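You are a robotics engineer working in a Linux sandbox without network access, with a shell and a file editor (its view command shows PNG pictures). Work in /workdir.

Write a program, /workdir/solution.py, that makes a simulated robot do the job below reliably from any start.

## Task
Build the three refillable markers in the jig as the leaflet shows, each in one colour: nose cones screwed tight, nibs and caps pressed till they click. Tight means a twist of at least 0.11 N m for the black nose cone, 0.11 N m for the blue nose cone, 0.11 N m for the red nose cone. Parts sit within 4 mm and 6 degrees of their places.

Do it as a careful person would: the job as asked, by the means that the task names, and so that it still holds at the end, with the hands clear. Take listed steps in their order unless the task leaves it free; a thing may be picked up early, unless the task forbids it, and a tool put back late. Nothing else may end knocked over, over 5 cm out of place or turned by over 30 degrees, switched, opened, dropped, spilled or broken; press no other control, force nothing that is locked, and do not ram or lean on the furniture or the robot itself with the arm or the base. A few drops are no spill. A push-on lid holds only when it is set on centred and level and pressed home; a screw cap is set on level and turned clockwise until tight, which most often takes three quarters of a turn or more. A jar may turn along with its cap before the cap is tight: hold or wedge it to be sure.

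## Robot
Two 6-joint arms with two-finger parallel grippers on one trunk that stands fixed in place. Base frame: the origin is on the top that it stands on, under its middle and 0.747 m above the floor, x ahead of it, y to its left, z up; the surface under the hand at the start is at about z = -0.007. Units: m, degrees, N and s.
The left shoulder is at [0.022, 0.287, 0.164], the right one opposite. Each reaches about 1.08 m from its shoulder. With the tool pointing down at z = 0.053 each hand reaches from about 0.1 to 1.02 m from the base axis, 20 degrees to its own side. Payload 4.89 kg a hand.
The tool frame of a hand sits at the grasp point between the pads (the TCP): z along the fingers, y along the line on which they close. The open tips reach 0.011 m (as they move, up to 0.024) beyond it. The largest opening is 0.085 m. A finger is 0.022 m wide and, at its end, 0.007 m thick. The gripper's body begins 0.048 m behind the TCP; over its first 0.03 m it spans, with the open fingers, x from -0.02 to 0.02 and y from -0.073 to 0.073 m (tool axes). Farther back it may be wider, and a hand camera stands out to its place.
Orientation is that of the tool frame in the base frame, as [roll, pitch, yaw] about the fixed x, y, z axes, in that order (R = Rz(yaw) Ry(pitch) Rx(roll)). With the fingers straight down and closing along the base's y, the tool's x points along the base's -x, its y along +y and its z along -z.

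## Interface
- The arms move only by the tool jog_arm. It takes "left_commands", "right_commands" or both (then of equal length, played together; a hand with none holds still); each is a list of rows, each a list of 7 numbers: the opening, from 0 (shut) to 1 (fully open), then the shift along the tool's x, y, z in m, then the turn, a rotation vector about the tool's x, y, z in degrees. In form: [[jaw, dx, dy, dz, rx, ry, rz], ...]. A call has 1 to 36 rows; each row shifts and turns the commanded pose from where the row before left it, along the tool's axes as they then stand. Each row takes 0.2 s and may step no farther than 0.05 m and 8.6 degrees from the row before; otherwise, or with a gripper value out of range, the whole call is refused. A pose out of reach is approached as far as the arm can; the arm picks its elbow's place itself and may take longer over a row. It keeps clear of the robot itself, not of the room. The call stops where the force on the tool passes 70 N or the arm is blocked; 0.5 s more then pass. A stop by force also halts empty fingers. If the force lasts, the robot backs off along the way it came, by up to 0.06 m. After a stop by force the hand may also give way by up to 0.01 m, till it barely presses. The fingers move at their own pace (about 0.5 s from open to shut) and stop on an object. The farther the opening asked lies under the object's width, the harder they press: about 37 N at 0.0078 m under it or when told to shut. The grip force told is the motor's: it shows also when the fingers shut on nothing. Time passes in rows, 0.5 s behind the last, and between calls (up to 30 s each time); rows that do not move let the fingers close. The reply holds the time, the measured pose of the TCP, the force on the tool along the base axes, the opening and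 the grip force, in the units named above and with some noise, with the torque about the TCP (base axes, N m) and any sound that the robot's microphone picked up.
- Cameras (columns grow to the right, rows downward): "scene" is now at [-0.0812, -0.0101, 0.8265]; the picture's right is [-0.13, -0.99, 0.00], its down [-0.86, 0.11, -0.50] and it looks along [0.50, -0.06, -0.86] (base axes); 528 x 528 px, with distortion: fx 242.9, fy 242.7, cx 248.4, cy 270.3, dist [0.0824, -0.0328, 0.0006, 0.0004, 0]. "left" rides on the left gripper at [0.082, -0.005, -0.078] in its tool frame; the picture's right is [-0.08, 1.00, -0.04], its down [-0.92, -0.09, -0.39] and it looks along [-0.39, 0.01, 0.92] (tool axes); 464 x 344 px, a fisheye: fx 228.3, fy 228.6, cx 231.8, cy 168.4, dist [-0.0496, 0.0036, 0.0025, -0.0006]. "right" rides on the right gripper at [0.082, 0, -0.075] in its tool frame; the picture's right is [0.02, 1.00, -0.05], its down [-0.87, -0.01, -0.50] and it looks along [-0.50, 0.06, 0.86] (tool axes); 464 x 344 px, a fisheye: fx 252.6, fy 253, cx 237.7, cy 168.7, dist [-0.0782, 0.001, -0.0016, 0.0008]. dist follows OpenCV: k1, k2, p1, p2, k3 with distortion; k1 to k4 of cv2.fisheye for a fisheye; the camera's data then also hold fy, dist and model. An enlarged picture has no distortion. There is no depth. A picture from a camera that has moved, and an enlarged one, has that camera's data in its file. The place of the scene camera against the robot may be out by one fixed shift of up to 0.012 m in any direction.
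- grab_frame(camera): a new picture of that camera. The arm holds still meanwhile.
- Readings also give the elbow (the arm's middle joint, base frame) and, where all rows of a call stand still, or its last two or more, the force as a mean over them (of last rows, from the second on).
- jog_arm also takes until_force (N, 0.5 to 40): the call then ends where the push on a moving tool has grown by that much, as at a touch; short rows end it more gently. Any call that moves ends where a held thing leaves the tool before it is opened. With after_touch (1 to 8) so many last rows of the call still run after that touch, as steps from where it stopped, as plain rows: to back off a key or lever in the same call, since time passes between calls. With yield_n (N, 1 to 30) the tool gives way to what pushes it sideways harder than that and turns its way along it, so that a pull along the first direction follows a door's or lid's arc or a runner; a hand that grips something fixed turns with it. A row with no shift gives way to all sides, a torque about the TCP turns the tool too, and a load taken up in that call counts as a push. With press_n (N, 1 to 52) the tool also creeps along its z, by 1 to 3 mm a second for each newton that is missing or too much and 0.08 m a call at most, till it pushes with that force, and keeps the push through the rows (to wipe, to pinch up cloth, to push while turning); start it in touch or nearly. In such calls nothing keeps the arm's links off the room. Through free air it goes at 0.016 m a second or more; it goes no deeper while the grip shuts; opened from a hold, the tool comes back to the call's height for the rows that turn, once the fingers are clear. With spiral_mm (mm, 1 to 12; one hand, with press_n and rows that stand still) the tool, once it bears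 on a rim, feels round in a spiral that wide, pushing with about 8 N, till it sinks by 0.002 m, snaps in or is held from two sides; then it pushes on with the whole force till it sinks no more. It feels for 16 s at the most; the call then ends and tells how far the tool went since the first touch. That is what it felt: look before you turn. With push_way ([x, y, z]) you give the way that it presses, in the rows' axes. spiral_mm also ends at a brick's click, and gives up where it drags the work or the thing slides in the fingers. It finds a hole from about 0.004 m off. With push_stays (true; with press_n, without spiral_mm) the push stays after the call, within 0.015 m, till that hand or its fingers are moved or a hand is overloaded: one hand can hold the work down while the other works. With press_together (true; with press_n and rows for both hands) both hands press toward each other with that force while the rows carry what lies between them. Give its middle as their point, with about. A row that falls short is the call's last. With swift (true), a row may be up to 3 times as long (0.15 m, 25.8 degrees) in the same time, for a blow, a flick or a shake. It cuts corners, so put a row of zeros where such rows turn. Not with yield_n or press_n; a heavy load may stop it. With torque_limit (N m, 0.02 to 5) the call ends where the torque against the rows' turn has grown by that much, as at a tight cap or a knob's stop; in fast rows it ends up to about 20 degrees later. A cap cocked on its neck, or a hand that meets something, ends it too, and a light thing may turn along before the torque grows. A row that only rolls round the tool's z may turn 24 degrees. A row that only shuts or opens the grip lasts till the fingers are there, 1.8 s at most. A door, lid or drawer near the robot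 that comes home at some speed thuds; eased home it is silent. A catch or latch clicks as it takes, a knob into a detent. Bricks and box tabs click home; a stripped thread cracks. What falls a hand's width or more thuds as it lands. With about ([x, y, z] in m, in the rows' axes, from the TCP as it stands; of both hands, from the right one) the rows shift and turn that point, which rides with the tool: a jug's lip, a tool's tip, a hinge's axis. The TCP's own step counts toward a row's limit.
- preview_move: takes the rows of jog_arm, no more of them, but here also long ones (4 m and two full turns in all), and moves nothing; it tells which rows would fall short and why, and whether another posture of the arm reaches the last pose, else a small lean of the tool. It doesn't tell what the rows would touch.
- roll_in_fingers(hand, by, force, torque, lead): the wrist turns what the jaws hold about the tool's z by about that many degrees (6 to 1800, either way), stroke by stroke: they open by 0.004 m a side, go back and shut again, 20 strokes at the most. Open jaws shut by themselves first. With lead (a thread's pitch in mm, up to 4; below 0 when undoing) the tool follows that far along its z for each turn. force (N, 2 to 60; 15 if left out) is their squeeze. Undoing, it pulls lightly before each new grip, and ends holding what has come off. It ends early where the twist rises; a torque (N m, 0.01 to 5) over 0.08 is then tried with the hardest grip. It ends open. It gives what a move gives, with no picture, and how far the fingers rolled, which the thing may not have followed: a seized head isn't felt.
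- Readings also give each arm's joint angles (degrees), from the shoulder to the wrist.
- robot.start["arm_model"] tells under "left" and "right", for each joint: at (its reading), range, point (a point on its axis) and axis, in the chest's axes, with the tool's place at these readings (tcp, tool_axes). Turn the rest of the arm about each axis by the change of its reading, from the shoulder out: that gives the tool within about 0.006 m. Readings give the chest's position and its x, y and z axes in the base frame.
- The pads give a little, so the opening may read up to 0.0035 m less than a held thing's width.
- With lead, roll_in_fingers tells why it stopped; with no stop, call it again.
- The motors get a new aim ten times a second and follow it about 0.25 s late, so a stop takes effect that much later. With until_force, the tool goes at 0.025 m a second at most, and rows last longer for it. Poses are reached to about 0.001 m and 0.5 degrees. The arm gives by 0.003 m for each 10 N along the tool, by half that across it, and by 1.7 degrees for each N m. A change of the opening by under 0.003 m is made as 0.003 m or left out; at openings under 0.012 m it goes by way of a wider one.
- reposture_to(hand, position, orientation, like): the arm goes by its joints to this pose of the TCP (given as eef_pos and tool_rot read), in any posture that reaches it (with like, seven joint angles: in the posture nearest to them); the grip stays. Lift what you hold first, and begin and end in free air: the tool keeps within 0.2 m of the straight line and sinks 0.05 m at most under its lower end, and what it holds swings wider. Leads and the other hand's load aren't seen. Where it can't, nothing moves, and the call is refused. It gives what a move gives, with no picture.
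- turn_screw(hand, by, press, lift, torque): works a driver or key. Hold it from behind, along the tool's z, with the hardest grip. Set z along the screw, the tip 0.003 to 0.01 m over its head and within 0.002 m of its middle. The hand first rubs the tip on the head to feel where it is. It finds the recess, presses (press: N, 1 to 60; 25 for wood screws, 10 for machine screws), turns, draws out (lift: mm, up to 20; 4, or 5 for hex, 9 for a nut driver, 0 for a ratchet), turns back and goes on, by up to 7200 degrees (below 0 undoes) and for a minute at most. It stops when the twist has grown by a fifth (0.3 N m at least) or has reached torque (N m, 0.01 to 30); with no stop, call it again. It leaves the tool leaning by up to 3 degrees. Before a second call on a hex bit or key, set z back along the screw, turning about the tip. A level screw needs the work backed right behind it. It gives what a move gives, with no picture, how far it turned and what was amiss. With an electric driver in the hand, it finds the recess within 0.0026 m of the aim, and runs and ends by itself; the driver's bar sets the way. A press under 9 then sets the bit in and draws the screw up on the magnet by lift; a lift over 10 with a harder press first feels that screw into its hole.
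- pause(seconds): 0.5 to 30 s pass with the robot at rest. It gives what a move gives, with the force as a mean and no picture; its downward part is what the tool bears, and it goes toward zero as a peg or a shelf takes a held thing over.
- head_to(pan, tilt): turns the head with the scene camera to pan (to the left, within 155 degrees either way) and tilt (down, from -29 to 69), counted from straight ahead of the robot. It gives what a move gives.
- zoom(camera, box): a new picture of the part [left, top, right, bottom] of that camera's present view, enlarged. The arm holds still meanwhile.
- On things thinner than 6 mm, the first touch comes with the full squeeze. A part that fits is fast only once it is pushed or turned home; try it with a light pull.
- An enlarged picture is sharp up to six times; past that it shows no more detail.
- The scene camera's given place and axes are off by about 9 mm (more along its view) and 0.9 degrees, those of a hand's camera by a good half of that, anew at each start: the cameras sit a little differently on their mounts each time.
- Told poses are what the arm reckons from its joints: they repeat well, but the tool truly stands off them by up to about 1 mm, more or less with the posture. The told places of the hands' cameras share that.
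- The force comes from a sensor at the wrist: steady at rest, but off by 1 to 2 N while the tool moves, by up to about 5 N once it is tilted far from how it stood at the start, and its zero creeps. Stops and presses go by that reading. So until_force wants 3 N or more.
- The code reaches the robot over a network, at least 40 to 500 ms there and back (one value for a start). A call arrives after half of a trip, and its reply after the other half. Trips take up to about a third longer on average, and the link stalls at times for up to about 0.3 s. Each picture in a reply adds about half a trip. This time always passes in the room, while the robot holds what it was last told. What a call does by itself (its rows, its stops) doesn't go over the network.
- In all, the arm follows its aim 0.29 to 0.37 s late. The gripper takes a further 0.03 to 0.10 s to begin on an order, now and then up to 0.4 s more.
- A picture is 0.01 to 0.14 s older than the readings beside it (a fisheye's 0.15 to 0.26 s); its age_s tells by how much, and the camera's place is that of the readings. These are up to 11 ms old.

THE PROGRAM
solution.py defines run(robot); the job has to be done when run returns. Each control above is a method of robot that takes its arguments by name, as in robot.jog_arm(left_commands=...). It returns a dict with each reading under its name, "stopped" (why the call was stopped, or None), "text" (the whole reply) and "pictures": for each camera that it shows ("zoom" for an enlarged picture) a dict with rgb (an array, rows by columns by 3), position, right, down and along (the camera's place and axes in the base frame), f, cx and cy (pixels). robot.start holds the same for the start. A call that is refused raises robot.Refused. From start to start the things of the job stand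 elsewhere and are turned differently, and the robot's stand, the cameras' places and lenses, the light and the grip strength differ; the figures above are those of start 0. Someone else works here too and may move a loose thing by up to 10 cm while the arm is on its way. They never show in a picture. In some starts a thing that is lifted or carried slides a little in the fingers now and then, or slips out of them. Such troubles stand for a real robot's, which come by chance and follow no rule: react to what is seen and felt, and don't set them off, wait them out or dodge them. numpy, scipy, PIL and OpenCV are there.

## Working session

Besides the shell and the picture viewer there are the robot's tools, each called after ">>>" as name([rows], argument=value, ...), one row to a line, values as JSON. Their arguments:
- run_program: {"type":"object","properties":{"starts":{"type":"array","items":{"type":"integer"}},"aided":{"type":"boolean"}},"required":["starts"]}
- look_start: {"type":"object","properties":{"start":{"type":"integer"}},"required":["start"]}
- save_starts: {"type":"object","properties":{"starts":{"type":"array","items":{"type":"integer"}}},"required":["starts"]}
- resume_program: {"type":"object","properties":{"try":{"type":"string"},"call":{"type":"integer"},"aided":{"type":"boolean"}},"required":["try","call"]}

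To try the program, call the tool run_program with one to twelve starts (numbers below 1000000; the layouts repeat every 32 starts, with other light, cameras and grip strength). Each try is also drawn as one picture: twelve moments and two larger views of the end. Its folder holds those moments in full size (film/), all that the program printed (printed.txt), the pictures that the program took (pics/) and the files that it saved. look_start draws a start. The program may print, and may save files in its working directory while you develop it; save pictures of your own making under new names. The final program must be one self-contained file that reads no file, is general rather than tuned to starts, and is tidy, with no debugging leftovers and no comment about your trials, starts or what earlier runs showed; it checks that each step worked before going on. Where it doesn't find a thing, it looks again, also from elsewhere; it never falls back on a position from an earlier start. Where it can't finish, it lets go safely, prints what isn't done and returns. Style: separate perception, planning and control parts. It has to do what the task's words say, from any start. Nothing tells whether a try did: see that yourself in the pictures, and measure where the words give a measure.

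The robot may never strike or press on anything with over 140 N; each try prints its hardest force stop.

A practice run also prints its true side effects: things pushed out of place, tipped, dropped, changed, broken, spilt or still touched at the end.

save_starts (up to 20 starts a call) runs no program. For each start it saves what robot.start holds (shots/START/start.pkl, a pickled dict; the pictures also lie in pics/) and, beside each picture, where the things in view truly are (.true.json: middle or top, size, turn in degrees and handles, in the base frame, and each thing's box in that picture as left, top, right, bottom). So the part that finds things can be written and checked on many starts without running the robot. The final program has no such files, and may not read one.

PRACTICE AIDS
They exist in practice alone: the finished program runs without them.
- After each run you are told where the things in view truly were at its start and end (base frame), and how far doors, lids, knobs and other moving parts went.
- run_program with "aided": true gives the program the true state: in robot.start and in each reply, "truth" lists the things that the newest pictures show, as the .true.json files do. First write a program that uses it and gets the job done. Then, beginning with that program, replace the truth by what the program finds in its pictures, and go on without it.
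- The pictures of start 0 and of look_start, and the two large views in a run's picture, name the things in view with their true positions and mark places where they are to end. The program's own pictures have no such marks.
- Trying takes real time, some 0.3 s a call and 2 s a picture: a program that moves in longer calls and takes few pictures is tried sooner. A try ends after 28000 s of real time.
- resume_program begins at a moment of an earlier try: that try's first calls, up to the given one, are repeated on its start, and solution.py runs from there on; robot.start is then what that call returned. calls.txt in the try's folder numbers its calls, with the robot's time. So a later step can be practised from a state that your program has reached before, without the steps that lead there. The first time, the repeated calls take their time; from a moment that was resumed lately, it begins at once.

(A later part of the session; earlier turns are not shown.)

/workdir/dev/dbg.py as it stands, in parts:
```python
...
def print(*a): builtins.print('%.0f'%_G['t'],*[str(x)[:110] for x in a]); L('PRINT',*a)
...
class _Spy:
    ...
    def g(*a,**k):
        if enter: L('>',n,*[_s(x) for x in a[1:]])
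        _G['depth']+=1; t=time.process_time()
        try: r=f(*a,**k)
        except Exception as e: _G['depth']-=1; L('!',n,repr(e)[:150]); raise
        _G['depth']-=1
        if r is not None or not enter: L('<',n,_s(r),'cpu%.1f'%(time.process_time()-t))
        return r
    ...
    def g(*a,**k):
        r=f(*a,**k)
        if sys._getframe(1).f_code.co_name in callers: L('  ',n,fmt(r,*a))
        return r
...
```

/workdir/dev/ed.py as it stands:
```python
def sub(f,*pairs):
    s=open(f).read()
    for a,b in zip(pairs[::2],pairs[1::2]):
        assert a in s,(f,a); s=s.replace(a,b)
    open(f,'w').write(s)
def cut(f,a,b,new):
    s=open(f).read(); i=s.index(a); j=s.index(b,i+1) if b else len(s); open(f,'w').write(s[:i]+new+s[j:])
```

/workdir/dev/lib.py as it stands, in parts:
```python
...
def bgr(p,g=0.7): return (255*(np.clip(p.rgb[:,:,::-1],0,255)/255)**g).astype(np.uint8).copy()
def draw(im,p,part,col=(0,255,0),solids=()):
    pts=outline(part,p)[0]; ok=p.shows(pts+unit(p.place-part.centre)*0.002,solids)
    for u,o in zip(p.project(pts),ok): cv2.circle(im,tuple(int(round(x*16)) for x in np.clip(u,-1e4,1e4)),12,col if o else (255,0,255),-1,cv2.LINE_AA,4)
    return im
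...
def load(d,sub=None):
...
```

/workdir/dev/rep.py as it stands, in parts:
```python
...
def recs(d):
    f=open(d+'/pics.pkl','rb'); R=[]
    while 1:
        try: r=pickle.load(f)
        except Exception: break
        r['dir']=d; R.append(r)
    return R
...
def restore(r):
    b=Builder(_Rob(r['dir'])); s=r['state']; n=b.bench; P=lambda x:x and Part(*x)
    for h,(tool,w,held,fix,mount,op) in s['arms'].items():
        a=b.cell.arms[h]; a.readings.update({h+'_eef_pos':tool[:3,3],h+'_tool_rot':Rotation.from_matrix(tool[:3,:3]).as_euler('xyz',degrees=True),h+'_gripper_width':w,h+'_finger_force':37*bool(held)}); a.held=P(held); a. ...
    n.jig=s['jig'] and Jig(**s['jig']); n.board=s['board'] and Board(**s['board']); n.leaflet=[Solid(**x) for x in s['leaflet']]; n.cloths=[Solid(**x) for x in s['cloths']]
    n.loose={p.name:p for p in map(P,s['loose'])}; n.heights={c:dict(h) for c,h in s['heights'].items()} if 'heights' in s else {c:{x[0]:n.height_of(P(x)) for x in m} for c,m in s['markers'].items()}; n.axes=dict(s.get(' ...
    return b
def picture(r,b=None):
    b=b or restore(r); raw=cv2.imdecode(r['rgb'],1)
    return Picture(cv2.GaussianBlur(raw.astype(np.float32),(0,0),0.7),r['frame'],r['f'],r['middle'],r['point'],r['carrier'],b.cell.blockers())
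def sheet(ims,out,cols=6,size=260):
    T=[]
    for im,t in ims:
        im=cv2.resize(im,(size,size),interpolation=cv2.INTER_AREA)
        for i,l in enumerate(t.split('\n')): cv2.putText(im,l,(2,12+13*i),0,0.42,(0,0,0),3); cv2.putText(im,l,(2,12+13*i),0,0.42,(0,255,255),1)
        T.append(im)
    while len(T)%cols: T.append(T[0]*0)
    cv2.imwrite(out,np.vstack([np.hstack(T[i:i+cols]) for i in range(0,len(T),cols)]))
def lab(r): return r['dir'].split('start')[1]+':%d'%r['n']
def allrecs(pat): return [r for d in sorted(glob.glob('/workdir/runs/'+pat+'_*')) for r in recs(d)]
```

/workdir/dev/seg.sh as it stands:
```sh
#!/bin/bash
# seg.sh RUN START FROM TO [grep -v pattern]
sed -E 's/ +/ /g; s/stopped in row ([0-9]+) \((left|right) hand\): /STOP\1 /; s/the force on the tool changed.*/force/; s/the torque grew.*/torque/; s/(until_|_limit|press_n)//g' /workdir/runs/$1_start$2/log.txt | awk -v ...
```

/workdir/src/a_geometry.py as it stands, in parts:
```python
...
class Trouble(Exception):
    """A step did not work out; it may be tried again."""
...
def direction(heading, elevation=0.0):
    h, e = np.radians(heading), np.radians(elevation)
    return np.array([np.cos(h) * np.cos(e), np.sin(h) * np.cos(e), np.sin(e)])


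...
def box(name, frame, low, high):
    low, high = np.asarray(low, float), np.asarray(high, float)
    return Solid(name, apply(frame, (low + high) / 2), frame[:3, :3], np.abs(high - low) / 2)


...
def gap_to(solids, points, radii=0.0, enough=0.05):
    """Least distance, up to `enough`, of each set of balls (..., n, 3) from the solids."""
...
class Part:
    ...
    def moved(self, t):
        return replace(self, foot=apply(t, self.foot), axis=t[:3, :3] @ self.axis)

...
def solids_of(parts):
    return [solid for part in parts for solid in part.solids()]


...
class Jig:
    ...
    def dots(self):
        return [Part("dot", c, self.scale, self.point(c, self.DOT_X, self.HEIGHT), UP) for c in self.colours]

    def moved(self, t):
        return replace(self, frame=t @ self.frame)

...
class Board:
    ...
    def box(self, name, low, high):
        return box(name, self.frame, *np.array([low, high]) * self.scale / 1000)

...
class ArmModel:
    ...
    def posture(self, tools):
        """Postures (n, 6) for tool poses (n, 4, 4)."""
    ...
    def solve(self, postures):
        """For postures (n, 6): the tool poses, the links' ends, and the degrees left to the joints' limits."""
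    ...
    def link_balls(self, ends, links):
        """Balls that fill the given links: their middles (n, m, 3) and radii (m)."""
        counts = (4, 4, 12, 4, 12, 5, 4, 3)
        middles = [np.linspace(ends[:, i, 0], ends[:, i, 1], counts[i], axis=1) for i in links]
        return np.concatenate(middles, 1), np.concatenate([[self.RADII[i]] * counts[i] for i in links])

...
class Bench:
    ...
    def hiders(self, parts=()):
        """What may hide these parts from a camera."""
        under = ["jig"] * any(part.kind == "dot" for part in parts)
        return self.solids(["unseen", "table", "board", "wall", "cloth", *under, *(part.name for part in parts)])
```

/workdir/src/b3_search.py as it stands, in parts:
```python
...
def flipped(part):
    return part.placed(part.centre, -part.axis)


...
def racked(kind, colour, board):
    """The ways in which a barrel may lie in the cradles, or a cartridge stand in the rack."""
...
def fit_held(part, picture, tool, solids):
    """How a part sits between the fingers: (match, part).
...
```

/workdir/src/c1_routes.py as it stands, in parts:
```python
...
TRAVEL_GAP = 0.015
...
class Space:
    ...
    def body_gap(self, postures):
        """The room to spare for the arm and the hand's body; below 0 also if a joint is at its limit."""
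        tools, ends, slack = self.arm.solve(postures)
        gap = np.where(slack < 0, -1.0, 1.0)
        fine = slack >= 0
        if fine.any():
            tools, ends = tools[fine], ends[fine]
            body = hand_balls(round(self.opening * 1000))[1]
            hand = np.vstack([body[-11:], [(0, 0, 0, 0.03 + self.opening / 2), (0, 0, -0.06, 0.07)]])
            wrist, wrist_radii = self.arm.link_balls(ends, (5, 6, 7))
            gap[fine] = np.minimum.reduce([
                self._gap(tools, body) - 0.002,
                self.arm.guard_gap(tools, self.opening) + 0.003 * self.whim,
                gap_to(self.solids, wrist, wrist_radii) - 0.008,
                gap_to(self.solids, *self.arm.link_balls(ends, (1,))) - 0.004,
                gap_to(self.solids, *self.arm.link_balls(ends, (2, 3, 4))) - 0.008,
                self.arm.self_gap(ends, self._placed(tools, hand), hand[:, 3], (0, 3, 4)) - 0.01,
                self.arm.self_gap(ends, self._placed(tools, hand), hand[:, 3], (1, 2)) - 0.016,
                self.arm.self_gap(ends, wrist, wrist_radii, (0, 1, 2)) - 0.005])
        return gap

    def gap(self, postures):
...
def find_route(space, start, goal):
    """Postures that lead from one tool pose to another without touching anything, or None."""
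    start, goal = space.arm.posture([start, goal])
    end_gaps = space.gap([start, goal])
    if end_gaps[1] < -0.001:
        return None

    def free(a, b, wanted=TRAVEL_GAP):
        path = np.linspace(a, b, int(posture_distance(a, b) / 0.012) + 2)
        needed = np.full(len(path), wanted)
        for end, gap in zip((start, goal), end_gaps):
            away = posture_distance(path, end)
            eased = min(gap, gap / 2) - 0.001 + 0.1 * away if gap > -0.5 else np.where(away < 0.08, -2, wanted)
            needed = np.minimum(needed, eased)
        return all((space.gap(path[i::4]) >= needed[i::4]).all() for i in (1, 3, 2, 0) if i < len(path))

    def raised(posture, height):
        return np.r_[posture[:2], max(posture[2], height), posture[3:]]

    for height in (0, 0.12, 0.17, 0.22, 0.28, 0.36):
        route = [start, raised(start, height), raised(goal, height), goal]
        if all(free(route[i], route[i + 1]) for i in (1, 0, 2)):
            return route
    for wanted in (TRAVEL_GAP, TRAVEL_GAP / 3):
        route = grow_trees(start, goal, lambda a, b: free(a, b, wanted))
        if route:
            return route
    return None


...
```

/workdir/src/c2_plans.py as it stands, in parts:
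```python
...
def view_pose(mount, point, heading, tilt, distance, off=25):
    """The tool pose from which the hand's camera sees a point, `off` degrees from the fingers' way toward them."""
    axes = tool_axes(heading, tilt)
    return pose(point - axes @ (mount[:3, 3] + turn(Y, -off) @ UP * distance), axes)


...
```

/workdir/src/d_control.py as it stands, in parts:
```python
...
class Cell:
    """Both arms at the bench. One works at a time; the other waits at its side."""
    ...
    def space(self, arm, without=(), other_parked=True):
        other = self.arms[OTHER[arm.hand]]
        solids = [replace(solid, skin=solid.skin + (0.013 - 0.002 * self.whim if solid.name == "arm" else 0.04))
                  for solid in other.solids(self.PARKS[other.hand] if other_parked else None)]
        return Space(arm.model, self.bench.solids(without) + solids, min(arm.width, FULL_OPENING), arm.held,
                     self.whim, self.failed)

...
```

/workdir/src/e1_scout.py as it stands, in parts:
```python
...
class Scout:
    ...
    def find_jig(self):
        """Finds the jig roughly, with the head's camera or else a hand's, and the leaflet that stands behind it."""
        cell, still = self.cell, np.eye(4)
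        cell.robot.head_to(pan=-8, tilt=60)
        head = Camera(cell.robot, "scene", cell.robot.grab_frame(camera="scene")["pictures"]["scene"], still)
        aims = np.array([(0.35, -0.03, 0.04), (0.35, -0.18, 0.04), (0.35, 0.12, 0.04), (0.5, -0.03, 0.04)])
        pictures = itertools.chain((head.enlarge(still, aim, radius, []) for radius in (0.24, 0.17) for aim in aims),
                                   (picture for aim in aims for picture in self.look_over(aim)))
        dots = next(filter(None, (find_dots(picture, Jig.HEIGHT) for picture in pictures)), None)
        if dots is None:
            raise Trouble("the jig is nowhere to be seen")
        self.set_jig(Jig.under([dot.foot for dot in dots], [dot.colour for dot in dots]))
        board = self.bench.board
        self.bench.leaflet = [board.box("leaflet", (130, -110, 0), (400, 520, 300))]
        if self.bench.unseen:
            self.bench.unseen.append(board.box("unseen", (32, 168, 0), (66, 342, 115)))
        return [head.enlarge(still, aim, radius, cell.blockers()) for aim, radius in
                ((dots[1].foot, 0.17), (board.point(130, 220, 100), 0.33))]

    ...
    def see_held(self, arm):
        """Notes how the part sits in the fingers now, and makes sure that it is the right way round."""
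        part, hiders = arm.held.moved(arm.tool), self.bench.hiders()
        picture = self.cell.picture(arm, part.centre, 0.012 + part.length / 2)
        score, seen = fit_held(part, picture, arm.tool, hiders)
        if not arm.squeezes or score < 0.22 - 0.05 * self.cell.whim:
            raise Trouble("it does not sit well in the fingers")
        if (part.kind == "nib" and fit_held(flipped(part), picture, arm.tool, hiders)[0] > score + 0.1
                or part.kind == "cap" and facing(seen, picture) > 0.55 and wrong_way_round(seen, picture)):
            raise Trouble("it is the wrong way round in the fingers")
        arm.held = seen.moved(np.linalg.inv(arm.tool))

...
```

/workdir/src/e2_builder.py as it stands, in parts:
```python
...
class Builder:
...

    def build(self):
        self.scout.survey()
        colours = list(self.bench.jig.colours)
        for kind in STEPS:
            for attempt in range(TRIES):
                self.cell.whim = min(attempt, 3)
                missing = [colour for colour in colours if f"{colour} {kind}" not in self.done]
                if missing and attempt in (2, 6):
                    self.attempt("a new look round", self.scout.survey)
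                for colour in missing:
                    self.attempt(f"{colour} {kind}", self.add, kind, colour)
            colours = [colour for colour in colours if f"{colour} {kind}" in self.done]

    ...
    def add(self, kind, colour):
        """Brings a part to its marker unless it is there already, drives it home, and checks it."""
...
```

View /tmp/v.png

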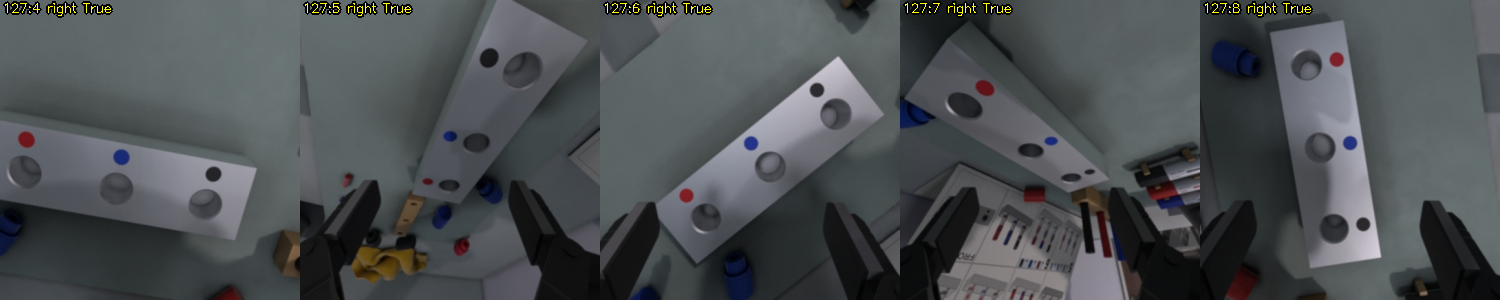

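```bash
cd /workdir && cat > /tmp/t64.py <<'EOF'
exec(open('/workdir/dev/rep.py').read())
for d,n in (('043_start127',12),('043_start159',12),('043_start159',30),('043_start121',12)):
  r=[r for r in recs('/workdir/runs/'+d) if r.get('n')==n][0]
  b=restore(r); B=b.bench
  if n==12: B.unseen=[box("unseen", np.eye(4), (-2, -2, -1), (2, 2, 0.07)),B.board.box("unseen rack", (32, 168, 0), (66, 342, 115))]
  arm=b.cell.arms['left']; sp=b.cell.space(arm)
  goal=view_pose(arm.camera.mount,B.jig.dots[1].foot,-20,0,0.33,15)
  P=np.linspace(*arm.model.posture([Cell.PARKS['left'],goal]),40); tools,ends,slack=arm.model.solve(P); g=sp.gap(P)
  print(d,n,g.round(3)); i=g.argmin()
  for links in ((1,),(2,),(3,4),(5,6,7)):
    print('  ',links,[(s.name,round(float(x),4)) for s in sp.solids for x in gap_to([s],*arm.model.link_balls(ends[i:i+1],links)) if x<0.03])
print(vars(arm.model))
EOF
OMP_NUM_THREADS=1 timeout 300 python3 /tmp/t64.py; W=190 dev/seg.sh 043 106 706 728
```

```text
043_start127 12 [ 0.02   0.019  0.018  0.018  0.017  0.016  0.014  0.013  0.012  0.01   0.009  0.007  0.006  0.005  0.006  0.008 -0.005 -0.022 -0.03  -0.012  0.022  0.022  0.022  0.022  0.022  0.022  0.022  0.022
  0.022  0.022  0.022  0.022  0.022  0.022  0.022  0.022  0.022  0.022  0.022  0.022]
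   (1,) [("arm's foot", 0.0261), ('unseen', 0.0261)]
   (2,) [('post', 0.0014)]
   (3, 4) [('post', -0.022)]
   (5, 6, 7) []
043_start159 12 [ 0.018  0.017  0.017  0.016  0.015  0.013  0.012  0.011  0.009  0.008  0.006  0.005  0.004  0.003  0.004  0.006 -0.002 -0.019 -0.026 -0.009  0.022  0.022  0.022  0.022  0.022  0.022  0.022  0.022
  0.022  0.022  0.022  0.022  0.022  0.022  0.022  0.022  0.022  0.022  0.022  0.022]
   (1,) [("arm's foot", 0.0259), ('unseen', 0.0259)]
   (2,) [('post', 0.0056)]
   (3, 4) [('post', -0.0181)]
   (5, 6, 7) []
043_start159 30 [ 0.022  0.022  0.022  0.022  0.022  0.022  0.022  0.022  0.022  0.022  0.022  0.022  0.021  0.02   0.019  0.012 -0.002 -0.02  -0.023 -0.003  0.022  0.022  0.022  0.022  0.022  0.022  0.022  0.022
  0.022  0.022  0.022  0.022  0.022  0.022  0.022  0.022  0.022  0.022  0.022  0.022]
   (1,) [("arm's foot", 0.0259)]
   (2,) [('post', 0.01)]
   (3, 4) [('post', -0.0149)]
   (5, 6, 7) []
043_start121 12 [ 0.022  0.022  0.022  0.022  0.022  0.022  0.022  0.022  0.022  0.022  0.022  0.022  0.022  0.022  0.016 -0.002 -0.011 -0.001  0.022  0.022  0.022  0.022  0.022  0.022  0.022  0.022  0.022  0.022
  0.022  0.022  0.022  0.022  0.022  0.022  0.022  0.022  0.022  0.022  0.022  0.022]
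   (1,) [("arm's foot", 0.0258), ('unseen', 0.0258)]
   (2,) [('post', 0.019)]
   (3, 4) [('post', -0.0029)]
   (5, 6, 7) []
{'base': array([0.0599, 0.42  , 0.1638]), 'upper': np.float64(0.4250696232009539), 'fore': np.float64(0.39194333727277286), 'shoulder_offset': np.float64(-0.13796676000000002), 'fore_offset': np.float64(-0.007023779999999979), 'offset': np.float64(-0.13397103000000002), 'link': np.float64(0.10005821999999999), 'hand': np.float64(0.24204779999999998), 'range': array([[-164.,  164.],
       [ -89.,  106.],
       [   8.,  158.],
       [ -60.,  267.],
       [-169.,  169.]])}
 #706 jog r 2 [.1714 -.2937 .0307] 136.5 F [.7 -.3 2.3] M -.05 w .04 .2
 #706 < reach <G c6.0 m6.0 w28 MOVE>
 #706 > lift right <G c6.0 m6.0 w28 MOVE> <red cap [ .1703 -.3148 .0187] ax[-.03 -1. . ] err[ .3 -.8 .7] tilt90>
 #707 jog r 2 [.1713 -.2937 .0307] 136.3 F [.9 -.2 2.2] M -.07 w .0274 24.4
 #708 jog r 4 [.1708 -.294 .0661] 136.3 F [1.5 .2 1.6] M -.13 w .0274 24.4
 #708 > lay_down right [ .1957 -.1981 .0289] .03961
 #709 jog r 9 [.1963 -.197 .0634] 121.4 F [.6 -.3 2.2] M -.04 w .0274 24.2
 #710 jog r 2 [.1959 -.1983 .0635] 121.1 F [.5 -.4 2.1] M -.02 w .0274 24.2
 #711 jog r 18 {force: 4} [.1959 -.198 .0305] 121.3 F [1.0 -.4 3.1] M -.06 w .0274 23.8 STOP18 force
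 #711 > let_go right .03961
 #712 jog r 2 [.1959 -.198 .0305] 121.3 F [1.0 -.2 2.4] M -.06 w .0392 .1
 #713 jog r 4 [.1955 -.1983 .0687] 121.2 F [.4 -.4 2.1] M -.02 w .0396 .0
 #713 < let_go <red cap [ .2065 -.2162 .0184] ax[ .5 -.87 . ] err[36.5 97.8 .4] tilt90>
 #713 > inspect <red cap [ .2065 -.2162 .0184] ax[ .5 -.87 . ] err[36.5 97.8 .4] tilt90>
 #714 jog r 7 [.2061 -.2013 .1085] 124.2 F [1.0 -.4 .6] M -.06 w .0847 .0
 #715 pic 159 inspect right d0.17 el45
 #715 locate [.9695 <red cap [ .2061 -.2164 .0185] ax[ .51 -.86 . ] err[ .1 -.4 .5] tilt90>]
 #716 jog r 17 [.2116 -.212 .1084] 2.5 F [.9 -.5 -1.0] M .0 w .0847 .0
 #717 pic 160 inspect right d0.17 el60
 #717 locate [.9374 <red cap [ .2056 -.2161 .0185] ax[ .5 -.86 -. ] err[-.4 -.1 .5] tilt90>]
 #717 locate [.4276 <red cone [ .2065 -.2175 .0178] ax[ .51 -.86 -. ] err[-149.5 -46.5 -102.2] tilt0>]
 #717 < inspect [<red cap [ .2056 -.2161 .0185] ax[ .5 -.86 -. ] err[-.4 -.1 .5] tilt90> [pic159 pic160]]
 #717 > reach right <G c2.4 m6.0 w28 > <red cap [ .2056 -.2161 .0185] ax[ .5 -.86 -. ] err[-.4 -.1 .5] tilt90> [pic159 pic160]
 #718 jog r 18 [.2208 -.2212 .0703] -123.3 F [.6 .5 -2.4] M .07 w .04 .0
 #718 > confirm right <red cap [ .2056 -.2161 .0185] ax[ .5 -.86 -. ] err[-.4 -.1 .5] tilt90> [pic159 pic160]
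 #719 pic 161 confirm right d0.14 el31
 #719 fit_outlines .92 n168 [ .2 -.1 -. ] <red cap [ .2057 -.2163 .0185] ax[ .51 -.86 -. ] err[-.3 -.3 .5] tilt90>
 #719 fit_outlines .89 n56 [. . .] <red cap [ .2057 -.2163 .0185] ax[ .51 -.86 -. ] err[-.3 -.3 .5] tilt90>
 #719 < confirm [-.0008 -.001 -.0001]
 #720 jog r 2 [.2207 -.2213 .0651] -124.2 F [1.2 .1 -2.4] M .07 w .04 .1
 #721 jog r 12 {force: 4} [.2149 -.2247 .0362] -125.0 F [1.2 .4 -2.4] M .09 w .04 .1
 #721 < reach <G c2.4 m6.0 w28 >
 #721 > lift right <G c2.4 m6.0 w28 > <red cap [ .2057 -.2163 .0185] ax[ .51 -.86 -. ] err[-.3 -.3 .5] tilt90>
 #722 jog r 2 [.2149 -.2247 .0363] -125.0 F [1.1 .5 -2.3] M .08 w .0281 24.2
 #723 jog r 4 [.215 -.2248 .0709] -125.0 F [.8 .6 -2.6] M .06 w .0278 23.6
 #723 > insert right
 #724 jog r 29 [.2155 -.2249 .1958] -124.9 F [1.1 .4 -2.1] M .07 w .0211 .1 heard: thud STOP5 the held thing left the tool; the commanded pose is now the measured one
 #724 ! insert Trouble(STOP5 the held thing left the tool; the commanded pose is now the measured one)
 #724 > take_back right <G c2.4 m6.0 w28 >
 #724 ! add Trouble(STOP5 the held thing left the tool; the commanded pose is now the measured one)
 #724 PRINT red cap: STOP5 the held thing left the tool; the commanded pose is now the measured one
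 #724 > add cap blue
 #724 > inspect <blue cap [ .3227 -.4422 .0168] ax[ 1. .05 -. ] err[-1.3 -1.2 -1.2] tilt90>
 #725 jog r 36 [.3258 -.4178 .2206] 104.7 F [.9 .3 -.1] M -.02 w .0851 .0 heard: thud
 #726 jog r 11 [.3354 -.4347 .1058] 125.0 F [1.4 .1 -.1] M -.04 w .0851 .1
 #727 pic 162 inspect right d0.17 el45
 #727 locate [.9009 <blue cap [ .3228 -.4426 .0176] ax[ 1. .06 -. ] err[-1.2 -1.6 -.4] tilt90>]
 #728 jog r 14 [.3173 -.4279 .1069] 38.4 F [.9 -.5 .8] M -.04 w .0851 .1
```

```bash
cd /workdir && n=$(grep "wrong way round" runs/043_start122/log.txt | head -1 | awk '{print substr($2,2)}'); W=190 dev/seg.sh 043 122 $((n-17)) $((n+24)) "jog|> "; sed -n 141,200p src/b3_search.py; grep -c "leant\|out of reach" runs/043_*/log.txt; python3 dev/stat.py 043
```

```text
 #584 pic 107 inspect left d0.17 el60
 #584 locate [.8715 <blue nib [ .4688 -.138 .0047] ax[ .01 -1. . ] err[ .8 -. .7] tilt90>]
 #586 pic 108 inspect left d0.17 el45
 #586 locate [.8326 <blue nib [ .4685 -.1379 .0049] ax[ .01 -1. -. ] err[.5 .1 .9] tilt90>]
 #588 pic 109 confirm left d0.16 el43
 #588 fit_outlines .79 n168 [ .1 -.2 -.1] <blue nib [ .4686 -.1381 .0048] ax[ .01 -1. -. ] err[ .6 -.1 .8] tilt90>
 #588 fit_outlines .72 n56 [-. -. -.] <blue nib [ .4686 -.1382 .0048] ax[ .01 -1. -. ] err[ .6 -.2 .8] tilt90>
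 #588 < confirm [ .0002 -. .0002]
 #597 pic 110 see_target left d0.22 el49
 #597 fit_outlines .98 n68 [-.8 .7 -.2] <blue cone [.3974 .0345 .1162] ax[.01 . 1. ] err[-.6 .5 .2] tilt0>
 #597 < see_target [-.0008 .0007 -. ]
 #598 pic 111 see_held left d0.14 el57
 #598 fit_held [.3649 <blue nib [.41 .1099 .1689] ax[ .01 -. 1. ] err[-1. -.1 .9] tilt2>] was err[-.8 -.5 1. ] tilt2
 #598 fit_held [.4813 <blue nib [.4111 .1116 .1676] ax[-.01 -. -1. ] err[ .1 1.6 -.4] tilt2>] was err[-.8 -.5 1. ] tilt2
 #598 ! see_held Trouble(it is the wrong way round in the fingers)
 #598 ! insert Trouble(it is the wrong way round in the fingers)
 #605 ! add Trouble(it is the wrong way round in the fingers)
 #605 PRINT blue nib: it is the wrong way round in the fingers
 #607 pic 112 inspect left d0.17 el60
 #607 locate [.9604 <black nib [ .5821 -.1929 -.0043] ax[ .27 -.96 -. ] err[.1 .1 .7] tilt90>]
 #609 pic 113 inspect left d0.17 el45
 #609 locate [.8923 <black nib [ .5823 -.1933 -.0041] ax[ .27 -.96 . ] err[ .3 -.3 .9] tilt90>]
 #611 pic 114 confirm left d0.16 el47
 #611 fit_outlines .88 n168 [-.1 .2 .2] <black nib [ .5822 -.1931 -.0039] ax[ .27 -.96 . ] err[ .2 -.1 1.1] tilt90>
 #611 fit_outlines .85 n56 [. . .] <black nib [ .5822 -.1931 -.0039] ax[ .27 -.96 . ] err[ .2 -.1 1.1] tilt90>
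 #611 < confirm [-.0002 -.0002 .0001]
 #620 pic 115 see_target left d0.22 el45
 #620 fit_outlines .74 n59 [-.5 .8 -.6] <black cone [.3902 .1131 .1159] ax[.01 . 1. ] err[ .2 1.1 -.1] tilt0>
 #620 < see_target [-.0005 .0008 -. ]
 #621 pic 116 see_held left d0.14 el53
 #621 fit_held [.956 <black nib [.3876 .1881 .167 ] ax[. . 1.] err[-.4 .1 -. ] tilt0>] was err[-. .1 -.2] tilt0
 #621 fit_held [.7425 <black nib [.3885 .1894 .1658] ax[-. -. -1.] err[ .5 1.4 -1.2] tilt0>] was err[-. .1 -.2] tilt0
def assess(part, pictures, free, solids, reach=0.002):
    """Fits a guess to the pictures: (score, part)."""
    fit = fit_outlines([part], pictures, free, reach, solids)
    part = part.moved(fit.motion)
    colour = np.mean([filled(part, picture, solids) for picture in pictures])
    return fit.match * min(1, 0.45 + fit.count / (85 * len(pictures)), 0.3 + colour), part


def locate(part, pictures, board, solids):
    """Where close pictures show a loose part that is expected about here: (score, part)."""
    near = cylinder("", part.centre - UP, part.centre + UP, 0.015 + part.length / 2)
    guesses = [part]
    for level in board.levels_near(part.centre) if len(pictures) > 1 else ():
        if abs(level - part.lowest) > 0.003:  # the first picture alone leaves it open how high the part lies
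            centre = pictures[0].on_level(pictures[0].project(part.centre), part.centre[2] + level - part.lowest)
            guesses.append(part.placed(centre, part.axis))
    guesses += [flipped(guess) for guess in guesses]
    for picture in pictures:
        guesses += [guess for _, guess in search(picture, [part.kind], part.colour, board, solids, near)[:2]]
    score, best = max((assess(guess, pictures, resting_freedom(guess), solids, 0.003) for guess in guesses),
                      key=lambda found: found[0])
    propped = [assess(guess, pictures, freedom(0.004, 10), solids, 0.004) for guess in (best, flipped(best))]
    score, best = max([(score, best)] + [(score - 0.12, guess) for score, guess in propped], key=lambda found: found[0])
    return score, flipped(best) if best.kind == "cartridge" and best.axis[2] < 0 else best


def facing(part, picture):
    """How squarely the picture shows one end of the part, from 0 to 1."""
    return abs(unit(picture.place - part.centre) @ part.axis)


def wrong_way_round(cap, picture):
    """Whether the open end of the cap is not at its foot; the bore looks much darker than the rim around it."""
    top_shows = cap.axis @ (picture.place - cap.centre) > 0
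    around = turn(cap.axis, np.arange(0, 360, 5)) @ axes_about(cap.axis)[:, 0] * cap.radius
    rings = (cap.top if top_shows else cap.foot) + np.multiply.outer([0.5, 0.55, 0.6, 0.65, 0.8, 0.85], around)
    light = np.log(picture.sample(picture.project(rings)).min(-1) + 0.5)
    hollow = np.median(light[4:]) - np.median(light[:4]) > 0.4
    return hollow == top_shows


def fit_held(part, picture, tool, solids):
    """How a part sits between the fingers: (match, part).

    It counts as slid, or tipped too, only if that fits clearly better.
    """
    across = unit(np.cross(tool[:3, 1], part.centre - picture.place))
    axes = np.column_stack([across, tool[:3, 1], np.cross(across, tool[:3, 1])])  # z is the depth, which hardly shows
    fits = []
    for shift, tip, reach, odds in ((0.0004, 0.2, 0.001, 0), (0.004, 0.3, 0.005, 0.05), (0.004, 8, 0.007, 0.22)):
        free = freedom((shift, 0.0005, 0.0002), (0.3, tip, 0.3), axes)
        fits.append((fit_outlines([part], [picture], free, reach, solids), odds))
    fit = max(fits, key=lambda f: f[0].match - f[1])[0]
    return fit.match, part.moved(fit.motion)
runs/043_start101/log.txt:0
runs/043_start106/log.txt:0
runs/043_start111/log.txt:0
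runs/043_start117/log.txt:0
runs/043_start119/log.txt:0
runs/043_start120/log.txt:0
runs/043_start121/log.txt:0
runs/043_start122/log.txt:0
runs/043_start127/log.txt:0
runs/043_start159/log.txt:0
runs/043_start96/log.txt:0
runs/043_start98/log.txt:0
confirm fit_outlines barrel 84 med 0.82 low 0.60(117#93) 0.63(98#140) | err med 0.9 3.5(117#93) 3.5(117#93) | far
confirm fit_outlines cap 78 med 0.85 low 0.60(119#670) 0.63(119#670) | err med 0.8 1.8(106#778) 1.8(106#778) | far
confirm fit_outlines cartridge 68 med 0.91 low 0.77(101#126) 0.77(101#126) | err med 0.8 1.7(106#201) 1.7(106#201) | far
confirm fit_outlines cone 90 med 0.87 low 0.64(119#406) 0.68(117#364) | err med 0.7 1.6(106#448) 1.6(106#448) | far 0.59(117#275) 0.00(117#275)
confirm fit_outlines nib 106 med 0.86 low 0.42(106#623) 0.47(106#650) | err med 0.8 2.0(106#650) 1.9(106#650) | far
inspect locate barrel 84 med 0.83 low 0.61(98#135) 0.68(98#137) | err med 1.0 2.9(98#135) 2.1(117#91) | far
inspect locate cap 78 med 0.84 low 0.52(122#757) 0.60(117#743) | err med 0.8 2.6(119#665) 2.5(106#699) | far 0.55(120#416) 0.54(96#525)
inspect locate cartridge 68 med 0.84 low 0.65(122#202) 0.68(119#123) | err med 0.7 1.7(122#202) 1.5(122#167) | far 0.05(120#220)
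inspect locate cone 92 med 0.83 low 0.64(119#404) 0.64(122#348) | err med 0.8 2.0(106#445) 1.7(106#320) | far 0.49(121#652) 0.48(106#776)
inspect locate nib 108 med 0.88 low 0.32(121#585) 0.58(111#612) | err med 0.8 2.2(106#645) 2.0(106#620) | far 0.81(111#629) 0.70(111#610)
see_held fit_held barrel 33 med 0.72 low 0.48(101#109) 0.49(98#148) | err med 1.1 2.8(121#82) 2.1(106#87) | far
see_held fit_held cap 32 med 0.76 low 0.38(98#821) 0.53(106#786) | err med 0.8 2.2(159#775) 1.8(119#677) | far
see_held fit_held cartridge 33 med 0.97 low 0.83(122#213) 0.84(117#218) | err med 0.9 1.5(117#218) 1.5(106#141) | far
see_held fit_held cone 33 med 0.80 low 0.49(117#389) 0.51(119#432) | err med 0.7 2.3(159#485) 1.8(106#348) | far
see_held fit_held nib 68 med 0.76 low 0.36(122#655) 0.36(122#598) | err med 1.5 3.5(120#556) 3.1(106#556) | far
see_marker fit_outlines cap 32 med 0.72 low 0.63(121#772) 0.64(122#737) | err med 0.7 2.0(119#692) 1.5(98#837) | far
see_marker fit_outlines cartridge 33 med 0.93 low 0.71(106#162) 0.80(117#269) | err med 0.8 1.3(117#269) 1.2(122#269) | far
see_marker fit_outlines cone 33 med 0.91 low 0.85(122#442) 0.85(120#412) | err med 0.8 1.4(119#319) 1.4(120#412) | far
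see_marker fit_outlines mouth 33 med 0.97 low 0.94(120#100) 0.95(159#72) | err med 0.0 0.0(120#100) 0.0(159#72) | far
see_marker fit_outlines nib 33 med 0.73 low 0.65(106#538) 0.67(101#505) | err med 0.7 1.8(119#601) 1.5(106#538) | far
see_target fit_outlines cartridge 33 med 0.75 low 0.52(122#377) 0.53(96#397) | err med 1.1 2.2(119#431) 1.7(96#397) | far
see_target fit_outlines cone 34 med 0.93 low 0.00(96#636) 0.52(98#709) | err med 0.8 1.8(106#523) 1.7(119#505) | far
see_target fit_outlines dot 33 med 1.00 low 0.85(119#84) 0.98(106#86) | err med 0.0 0.0(119#84) 0.0(106#86) | far
see_target fit_outlines mouth 33 med 0.90 low 0.60(117#181) 0.67(98#215) | err med 0.0 0.0(117#181) 0.0(98#215) | far
see_target fit_outlines nib 32 med 0.69 low 0.54(106#785) 0.55(101#582) | err med 0.8 2.0(106#738) 1.9(119#676) | far
```

```bash
cd /workdir && cat > /tmp/t65.py <<'EOF'
exec(open('/workdir/dev/rep.py').read())
out=[]
for pat in ('043','040','036'):
  for r in allrecs(pat):
    if r.get('tag')=='see_held' and r['state']['job'][0]=='nib':
        b=restore(r); arm=b.cell.arms[r['cam']]; p=picture(r,b); part=arm.held.moved(arm.tool); H=b.bench.hiders()
        s,a=fit_held(part,p,arm.tool,H); f,c=fit_held(flipped(part),p,arm.tool,H)
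        out.append((f-s,s,f,lab(r),draw(bgr(p),p,a,solids=H)))
out.sort(key=lambda o:-o[0])
for o in out[:12]: print('%.2f %.2f %.2f'%o[:3],o[3])
print(len(out),np.percentile([o[0] for o in out],[10,50,90]),np.percentile([o[1] for o in out],[2,10,50]))
sheet([(o[4],'%s %.2f %.2f'%(o[3],o[1],o[2])) for o in out[:4]],'/tmp/v.png',4,380)
EOF
OMP_NUM_THREADS=1 timeout 500 python3 /tmp/t65.py; W=150 dev/seg.sh 043 122 655 656 "jog|> [a-z]"; W=170 dev/seg.sh 043 106 618 652 "jog| > |pic |<.*pic"
```

```text
0.12 0.36 0.48 122:111
0.05 0.72 0.77 45:123
0.01 0.70 0.71 119:99
0.00 0.79 0.79 106:96
0.00 0.73 0.73 117:128
-0.03 0.88 0.85 74:133
-0.05 0.69 0.65 106:153
-0.05 0.76 0.71 106:106
-0.05 0.82 0.77 121:103
-0.06 0.90 0.84 44:121
-0.06 0.85 0.79 101:115
-0.06 0.88 0.82 39:111
82 [-0.2488 -0.1324 -0.0512] [0.5286 0.7013 0.8554]
 #655 pic 123 see_held left d0.13 el-20
 #655 fit_held [.5407 <blue nib [.4006 .0343 .1675] ax[ .01 -. 1. ] err[.6 .3 .5] tilt0>] was err[.5 .1 .8] tilt0
 #655 fit_held [.359 <blue nib [.4015 .0343 .1653] ax[-.01 -. -1. ] err[ 1.5 .3 -1.7] tilt0>] was err[.5 .1 .8] tilt0
 #618 locate [.6922 <black nib [ .1775 -.45 .008 ] ax[ 1. -.04 . ] err[-.5 -1. -1. ] tilt90>]
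 #620 locate [.6029 <black nib [ .1761 -.4487 .0084] ax[ 1. -.05 -. ] err[-1.9 .3 -.6] tilt90>]
 #623 fit_outlines .55 n168 [ .7 -.8 .9] <black nib [ .1768 -.4495 .0093] ax[ 1. -.05 -. ] err[-1.2 -.5 .3] tilt90>
 #623 fit_outlines .42 n56 [-. -. .] <black nib [ .1768 -.4495 .0093] ax[ 1. -.05 -. ] err[-1.2 -.5 .3] tilt90>
 #623 ! confirm Trouble(the black nib is no longer where it was)
 #623 ! reach Trouble(the black nib is no longer where it was)
 #623 ! add Trouble(the black nib is no longer where it was)
 #623 PRINT black nib: the black nib is no longer where it was
 #625 locate [.5696 <black nib [ .1408 -.4369 .0078] ax[-.14 -.99 -. ] err[-37.2 12.1 -1.2] tilt90>]
 #627 locate [.509 <black nib [ .1426 -.433 .008 ] ax[-.09 -1. -. ] err[-35.4 16. -1. ] tilt90>]
 #627 ! make_room Trouble(the fingers cannot get at it)
 #627 ! add Trouble(the fingers cannot get at it)
 #627 PRINT black nib: the fingers cannot get at it
 #629 < jig_is_in_place True
 #642 best_set
 #642 best_set
 #642 best_set
 #642 best_set black nib .81 [ .172 -.45 -.001] black cap .79 [ .268 -.282 .017]
 #642 best_set blue cap .93 [ .323 -.442 .017]
 #642 best_set red cap .84 [ .168 -.314 .017]
 #645 locate [.7293 <black nib [ .1761 -.4487 .0079] ax[ 1. -.06 -. ] err[-1.9 .3 -1.1] tilt90>]
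 #647 locate [.6035 <black nib [ .1783 -.4501 .0099] ax[ 1. -.07 .01] err[ .3 -1.1 .9] tilt90>]
 #650 fit_outlines .59 n168 [-.4 -.8 .1] <black nib [ .178 -.4506 .01 ] ax[ 1. -.09 .01] err[-. -1.6 1. ] tilt90>
 #650 fit_outlines .47 n56 [-.1 -.1 . ] <black nib [ .1779 -.4507 .01 ] ax[ 1. -.09 .01] err[-.1 -1.7 1. ] tilt90>
 #650 < confirm [.0081 .0028 .0004]
```

View /tmp/v.png

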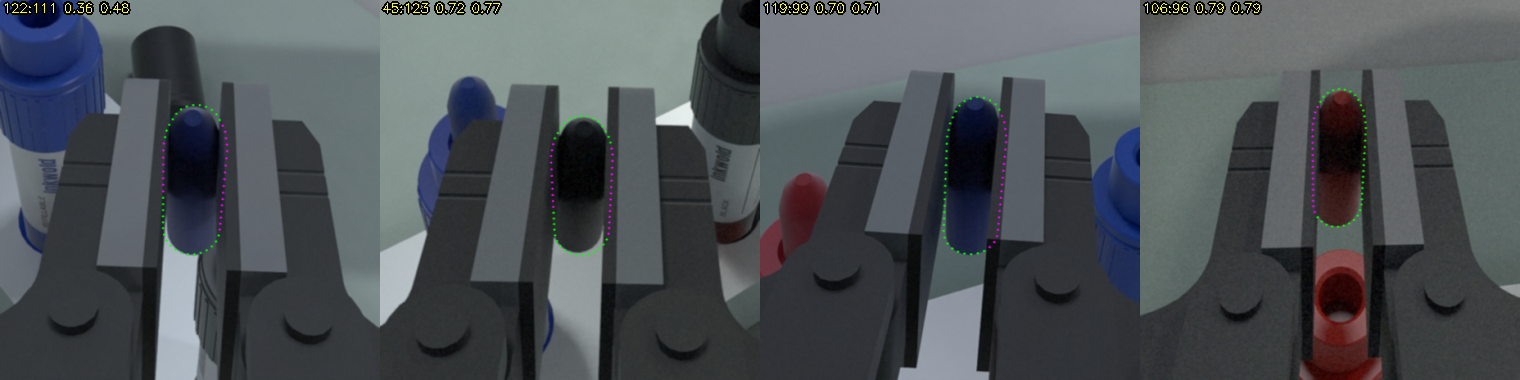

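```bash
cd /workdir && python3 - <<'EOF'
exec(open('dev/ed.py').read())
sub('src/e1_scout.py',
'board.box("unseen", (32, 168, 0), (66, 342, 115))','board.box("unseen", (40, 181, 0), (58, 329, 115))',
'''        if (part.kind == "nib" and fit_held(flipped(part), picture, arm.tool, hiders)[0] > score + 0.1
''','''        if (part.kind == "nib" and fit_held(flipped(part), picture, arm.tool, hiders)[0] > max(score + 0.1, 0.55)
''')
sub('src/c1_routes.py',
'''                gap_to(self.solids, *self.arm.link_balls(ends, (1,))) - 0.004,
''','''                4 * gap_to(self.solids, *self.arm.link_balls(ends, (1,))),  # no route gives the shoulder more room
''',
'for wanted in (TRAVEL_GAP, TRAVEL_GAP / 3):','for wanted in (TRAVEL_GAP, TRAVEL_GAP / (3 + space.whim)):')
cut('src/e2_builder.py','    def build(self):','        colours = list(self.bench.jig.colours)','''    def build(self):
        for attempt in range(3):
            self.cell.whim = attempt
            if self.bench.unseen:
                self.attempt("the first look round", self.scout.survey)
        if self.bench.unseen:
            raise Trouble("the work cannot be made out")
''')
EOF
sed -i 's/(32, 168, 0), (66, 342, 115)/(40, 181, 0), (58, 329, 115)/' /tmp/t64.py; OMP_NUM_THREADS=1 timeout 300 python3 /tmp/t64.py | head -2
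cat > /tmp/t66.py <<'EOF'
exec(open('/workdir/dev/rep.py').read())
# the shoulder's least distance from the cartridges and from the unseen box, over every logged layout
seen=set()
for d in sorted(glob.glob('/workdir/runs/03[3-6]_*')+glob.glob('/workdir/runs/04[03]_*')):
    s=int(d.split('start')[1])%32
    if s in seen or not os.path.exists(d+'/pics.pkl'): continue
    f=open(d+'/pics.pkl','rb')
    try:
        for _ in range(11): r=pickle.load(f)
    except Exception: continue
    r['dir']=d; seen.add(s); b=restore(r); B=b.bench; m=b.cell.arms['left'].model
    P=[(*(m.base+direction(h)*0.5),0,0,0) for h in range(-120,90,3)]; ends=m.solve(P)[1]
    print(s,'%.3f %.3f'%(gap_to([B.board.box("u",(40,181,0),(58,329,115))],*m.link_balls(ends,(1,))).min(),gap_to(solids_of(racked('cartridge','red',B.board)),*m.link_balls(ends,(1,))).min()),end=' | ')
EOF
OMP_NUM_THREADS=1 timeout 300 python3 /tmp/t66.py; echo; W=170 dev/seg.sh 043 159 70 115 "pic |inspect|locate|confirm|fit_|see_"
```

```text
043_start127 12 [ 0.032  0.032  0.032  0.032  0.032  0.032  0.032  0.032  0.032  0.032  0.032  0.032  0.032  0.032  0.021  0.01  -0.005 -0.022 -0.03  -0.012  0.022  0.032  0.032  0.032  0.032  0.032  0.032  0.032
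  0.032  0.032  0.032  0.032  0.032  0.032  0.032  0.032  0.032  0.032  0.032  0.032]
0 0.050 0.050 | 10 0.050 0.050 | 15 0.050 0.050 | 2 0.050 0.050 | 23 0.050 0.050 | 24 0.050 0.050 | 25 0.050 0.050 | 26 0.050 0.050 | 28 0.050 0.050 | 29 0.050 0.050 | 30 0.050 0.050 | 5 0.050 0.050 | 1 0.050 0.050 | 3 0.050 0.050 | 4 0.050 0.050 | 6 0.019 0.025 | 7 0.050 0.050 | 8 0.050 0.050 | 9 0.050 0.050 | 11 0.050 0.050 | 12 0.050 0.050 | 13 0.038 0.043 | 14 0.050 0.050 | 31 0.018 0.024 | 21 0.050 0.050 | 
 #71 jog r 12 [.3103 -.0298 .179] 153.9 F [1.0 -.9 .4] M -.09 w .0853 .0
 #72 > add barrel blue
 #73 jog r 21 [.3592 -.4706 .5002] -15.6 F [.0 -.2 -.7] M .0 w .0853 .1
 #74 jog l 29 [.1238 .2483 .1488] 129.4 F [-.6 1.0 1.1] M -.02 w .0853 .1
 #76 jog l 12 [.1897 .2458 .1331] 168.4 F [-1.3 .6 -.1] M -.01 w .0853 .0
 #77 > reach left <G c4.7 m6.0 w25 MOVE> <blue barrel [.1323 .2941 .0269] ax[-.99 -.16 -. ] err[-.7 1.1 -.1] tilt90> [pic29 pic30]
 #78 jog l 21 [.136 .2668 .0719] 57.9 F [.0 1.3 1.1] M .04 w .0372 .2
 #80 jog l 2 [.1376 .2685 .068] 56.9 F [-.6 .9 1.0] M -.01 w .0372 .0
 #81 jog l 2 [.1365 .2686 .0668] 57.0 F [-1.4 .8 1.1] M -.08 w .0372 .0
 #82 jog l 2 [.1368 .2693 .0677] 57.8 F [-.9 .8 .4] M -.03 w .0372 .0
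 #83 jog l 12 {force: 4} [.1341 .2847 .042] 55.7 F [-.2 .9 1.0] M .02 w .0372 .0
 #83 < reach <G c4.7 m6.0 w25 MOVE>
 #83 > lift left <G c4.7 m6.0 w25 MOVE> <blue barrel [.1332 .2941 .027 ] ax[-.99 -.16 -. ] err[.2 1.1 . ] tilt90>
 #84 jog l 2 [.1341 .2847 .042] 55.7 F [-.3 .6 .8] M .01 w .0244 24.9
 #85 jog l 4 [.1346 .2853 .0771] 55.5 F [-1.0 1.3 .1] M -.05 w .0244 24.9
 #85 > lay_down left [.1372 .0579 .0381] .03746
 #86 jog l 36 [.1381 .0572 .0738] -123.4 F [-.8 -.5 .3] M .01 w .0244 24.6
 #87 jog l 2 [.1375 .0582 .0729] -123.1 F [-.8 -.4 .0] M .01 w .0244 24.5
 #88 jog l 18 {force: 4} [.1375 .058 .0373] -123.1 F [-.7 -.1 1.5] M .01 w .0244 25.1
 #88 > let_go left .03746
 #89 jog l 2 [.1375 .058 .0373] -123.1 F [-1.0 -.5 .4] M .01 w .0376 .0
 #90 jog l 4 [.1378 .058 .0677] -123.1 F [-1.3 -.1 -.2] M .0 w .0376 .1
 #90 < let_go <blue barrel [.1371 .058 .0196] ax[1. . .01] err[ 4.1 -235. -7.4] tilt90>
 #91 jog l 5 [.1271 .0574 .1063] -124.9 F [-.7 -.1 -.5] M -.01 w .0848 .0
 #93 jog l 17 [.1368 .0697 .1059] -30.6 F [-.9 -.6 -.9] M .04 w .0848 .1
 #94 > reach left <G c1.0 m6.0 w25 > <blue barrel [.1379 .0579 .0193] ax[1. . .] err[-.1 -.1 -.7] tilt90> [pic32 pic33]
 #95 jog l 16 [.1554 .0582 .0685] 33.9 F [-.6 -.1 -.4] M .0 w .0372 .1
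 #97 jog l 2 [.1545 .0582 .0643] 33.9 F [-.7 -.3 .1] M .0 w .0372 .0
 #98 jog l 2 [.1547 .0581 .0643] 33.3 F [-.7 -.1 -.2] M .0 w .0372 .1
 #99 jog l 12 {force: 4} [.155 .0582 .035] 33.3 F [-.8 .2 -.2] M .03 w .0372 .1
 #100 jog l 2 [.155 .0582 .035] 33.3 F [-.6 -.2 -.1] M .01 w .0372 .1
 #101 jog l 2 [.1553 .0594 .0342] 33.8 F [-.9 -.8 -.5] M -.05 w .0372 .0
 #102 jog l 2 [.1552 .0583 .034] 33.9 F [-.8 -.6 -.7] M -.04 w .0372 .0
 #102 < reach <G c1.0 m6.0 w25 >
 #102 > lift left <G c1.0 m6.0 w25 > <blue barrel [.1381 .0585 .0194] ax[ 1. -. .] err[ .1 .5 -.6] tilt90>
 #103 jog l 2 [.1552 .0583 .034] 33.6 F [-.6 -.5 -.5] M -.03 w .0244 24.7
 #104 jog l 4 [.155 .0582 .0687] 33.6 F [-.5 -.1 -1.3] M -.01 w .0244 25.0
 #104 > insert left
 #105 jog l 32 [.3006 .0125 .1292] -135.8 F [.0 -.9 -1.5] M -.08 w .0244 25.0
 #108 jog l 4 [.299 .0137 .126] -136.9 F [-.8 -1.1 -1.9] M -.02 w .0244 25.0
 #109 jog l 2 [.2999 .0131 .1192] -136.7 F [-.3 -1.2 -2.0] M -.07 w .0244 25.1
 #110 jog l 19 {force: 4} [.2997 .0132 .0922] -136.6 F [-1.2 -1.9 -2.2] M -.07 w .0244 24.6
 #111 jog l 16 {force: 4} [.2994 .0131 .0807] -136.4 F [-.5 -.9 -.7] M -.05 w .0244 25.5 STOP14 force
 #111 > let_go left .03546
 #112 jog l 2 [.2994 .0131 .0807] -136.4 F [-.4 -.6 -1.7] M -.02 w .0356 .1
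 #113 jog l 7 [.2994 .0132 .1463] -136.3 F [-.3 -.6 -2.3] M -.03 w .0356 .0
 #113 < let_go <blue barrel [.2882 .0035 .0633] ax[-. -. 1.] err[ -.8 .5 -48.7] tilt0>
 #113 < insert False
 #114 jog l 7 [.3178 .0138 .1863] -137.6 F [-1.1 -.8 -1.2] M -.02 w .0853 .1
```

```bash
cd /workdir && cat src/*.py > solution.py && awk 'length>120' solution.py; python3 -m pyflakes solution.py 2>&1 | head; python3 -c "import ast;ast.parse(open('solution.py').read())" && cp solution.py /tmp/solution_044.py && rm -rf /tmp/src_044 && cp -r src /tmp/src_044; diff /tmp/solution_039.py solution.py | grep -c '^>'
```

```text
python3.13: No module named pyflakes
77
```

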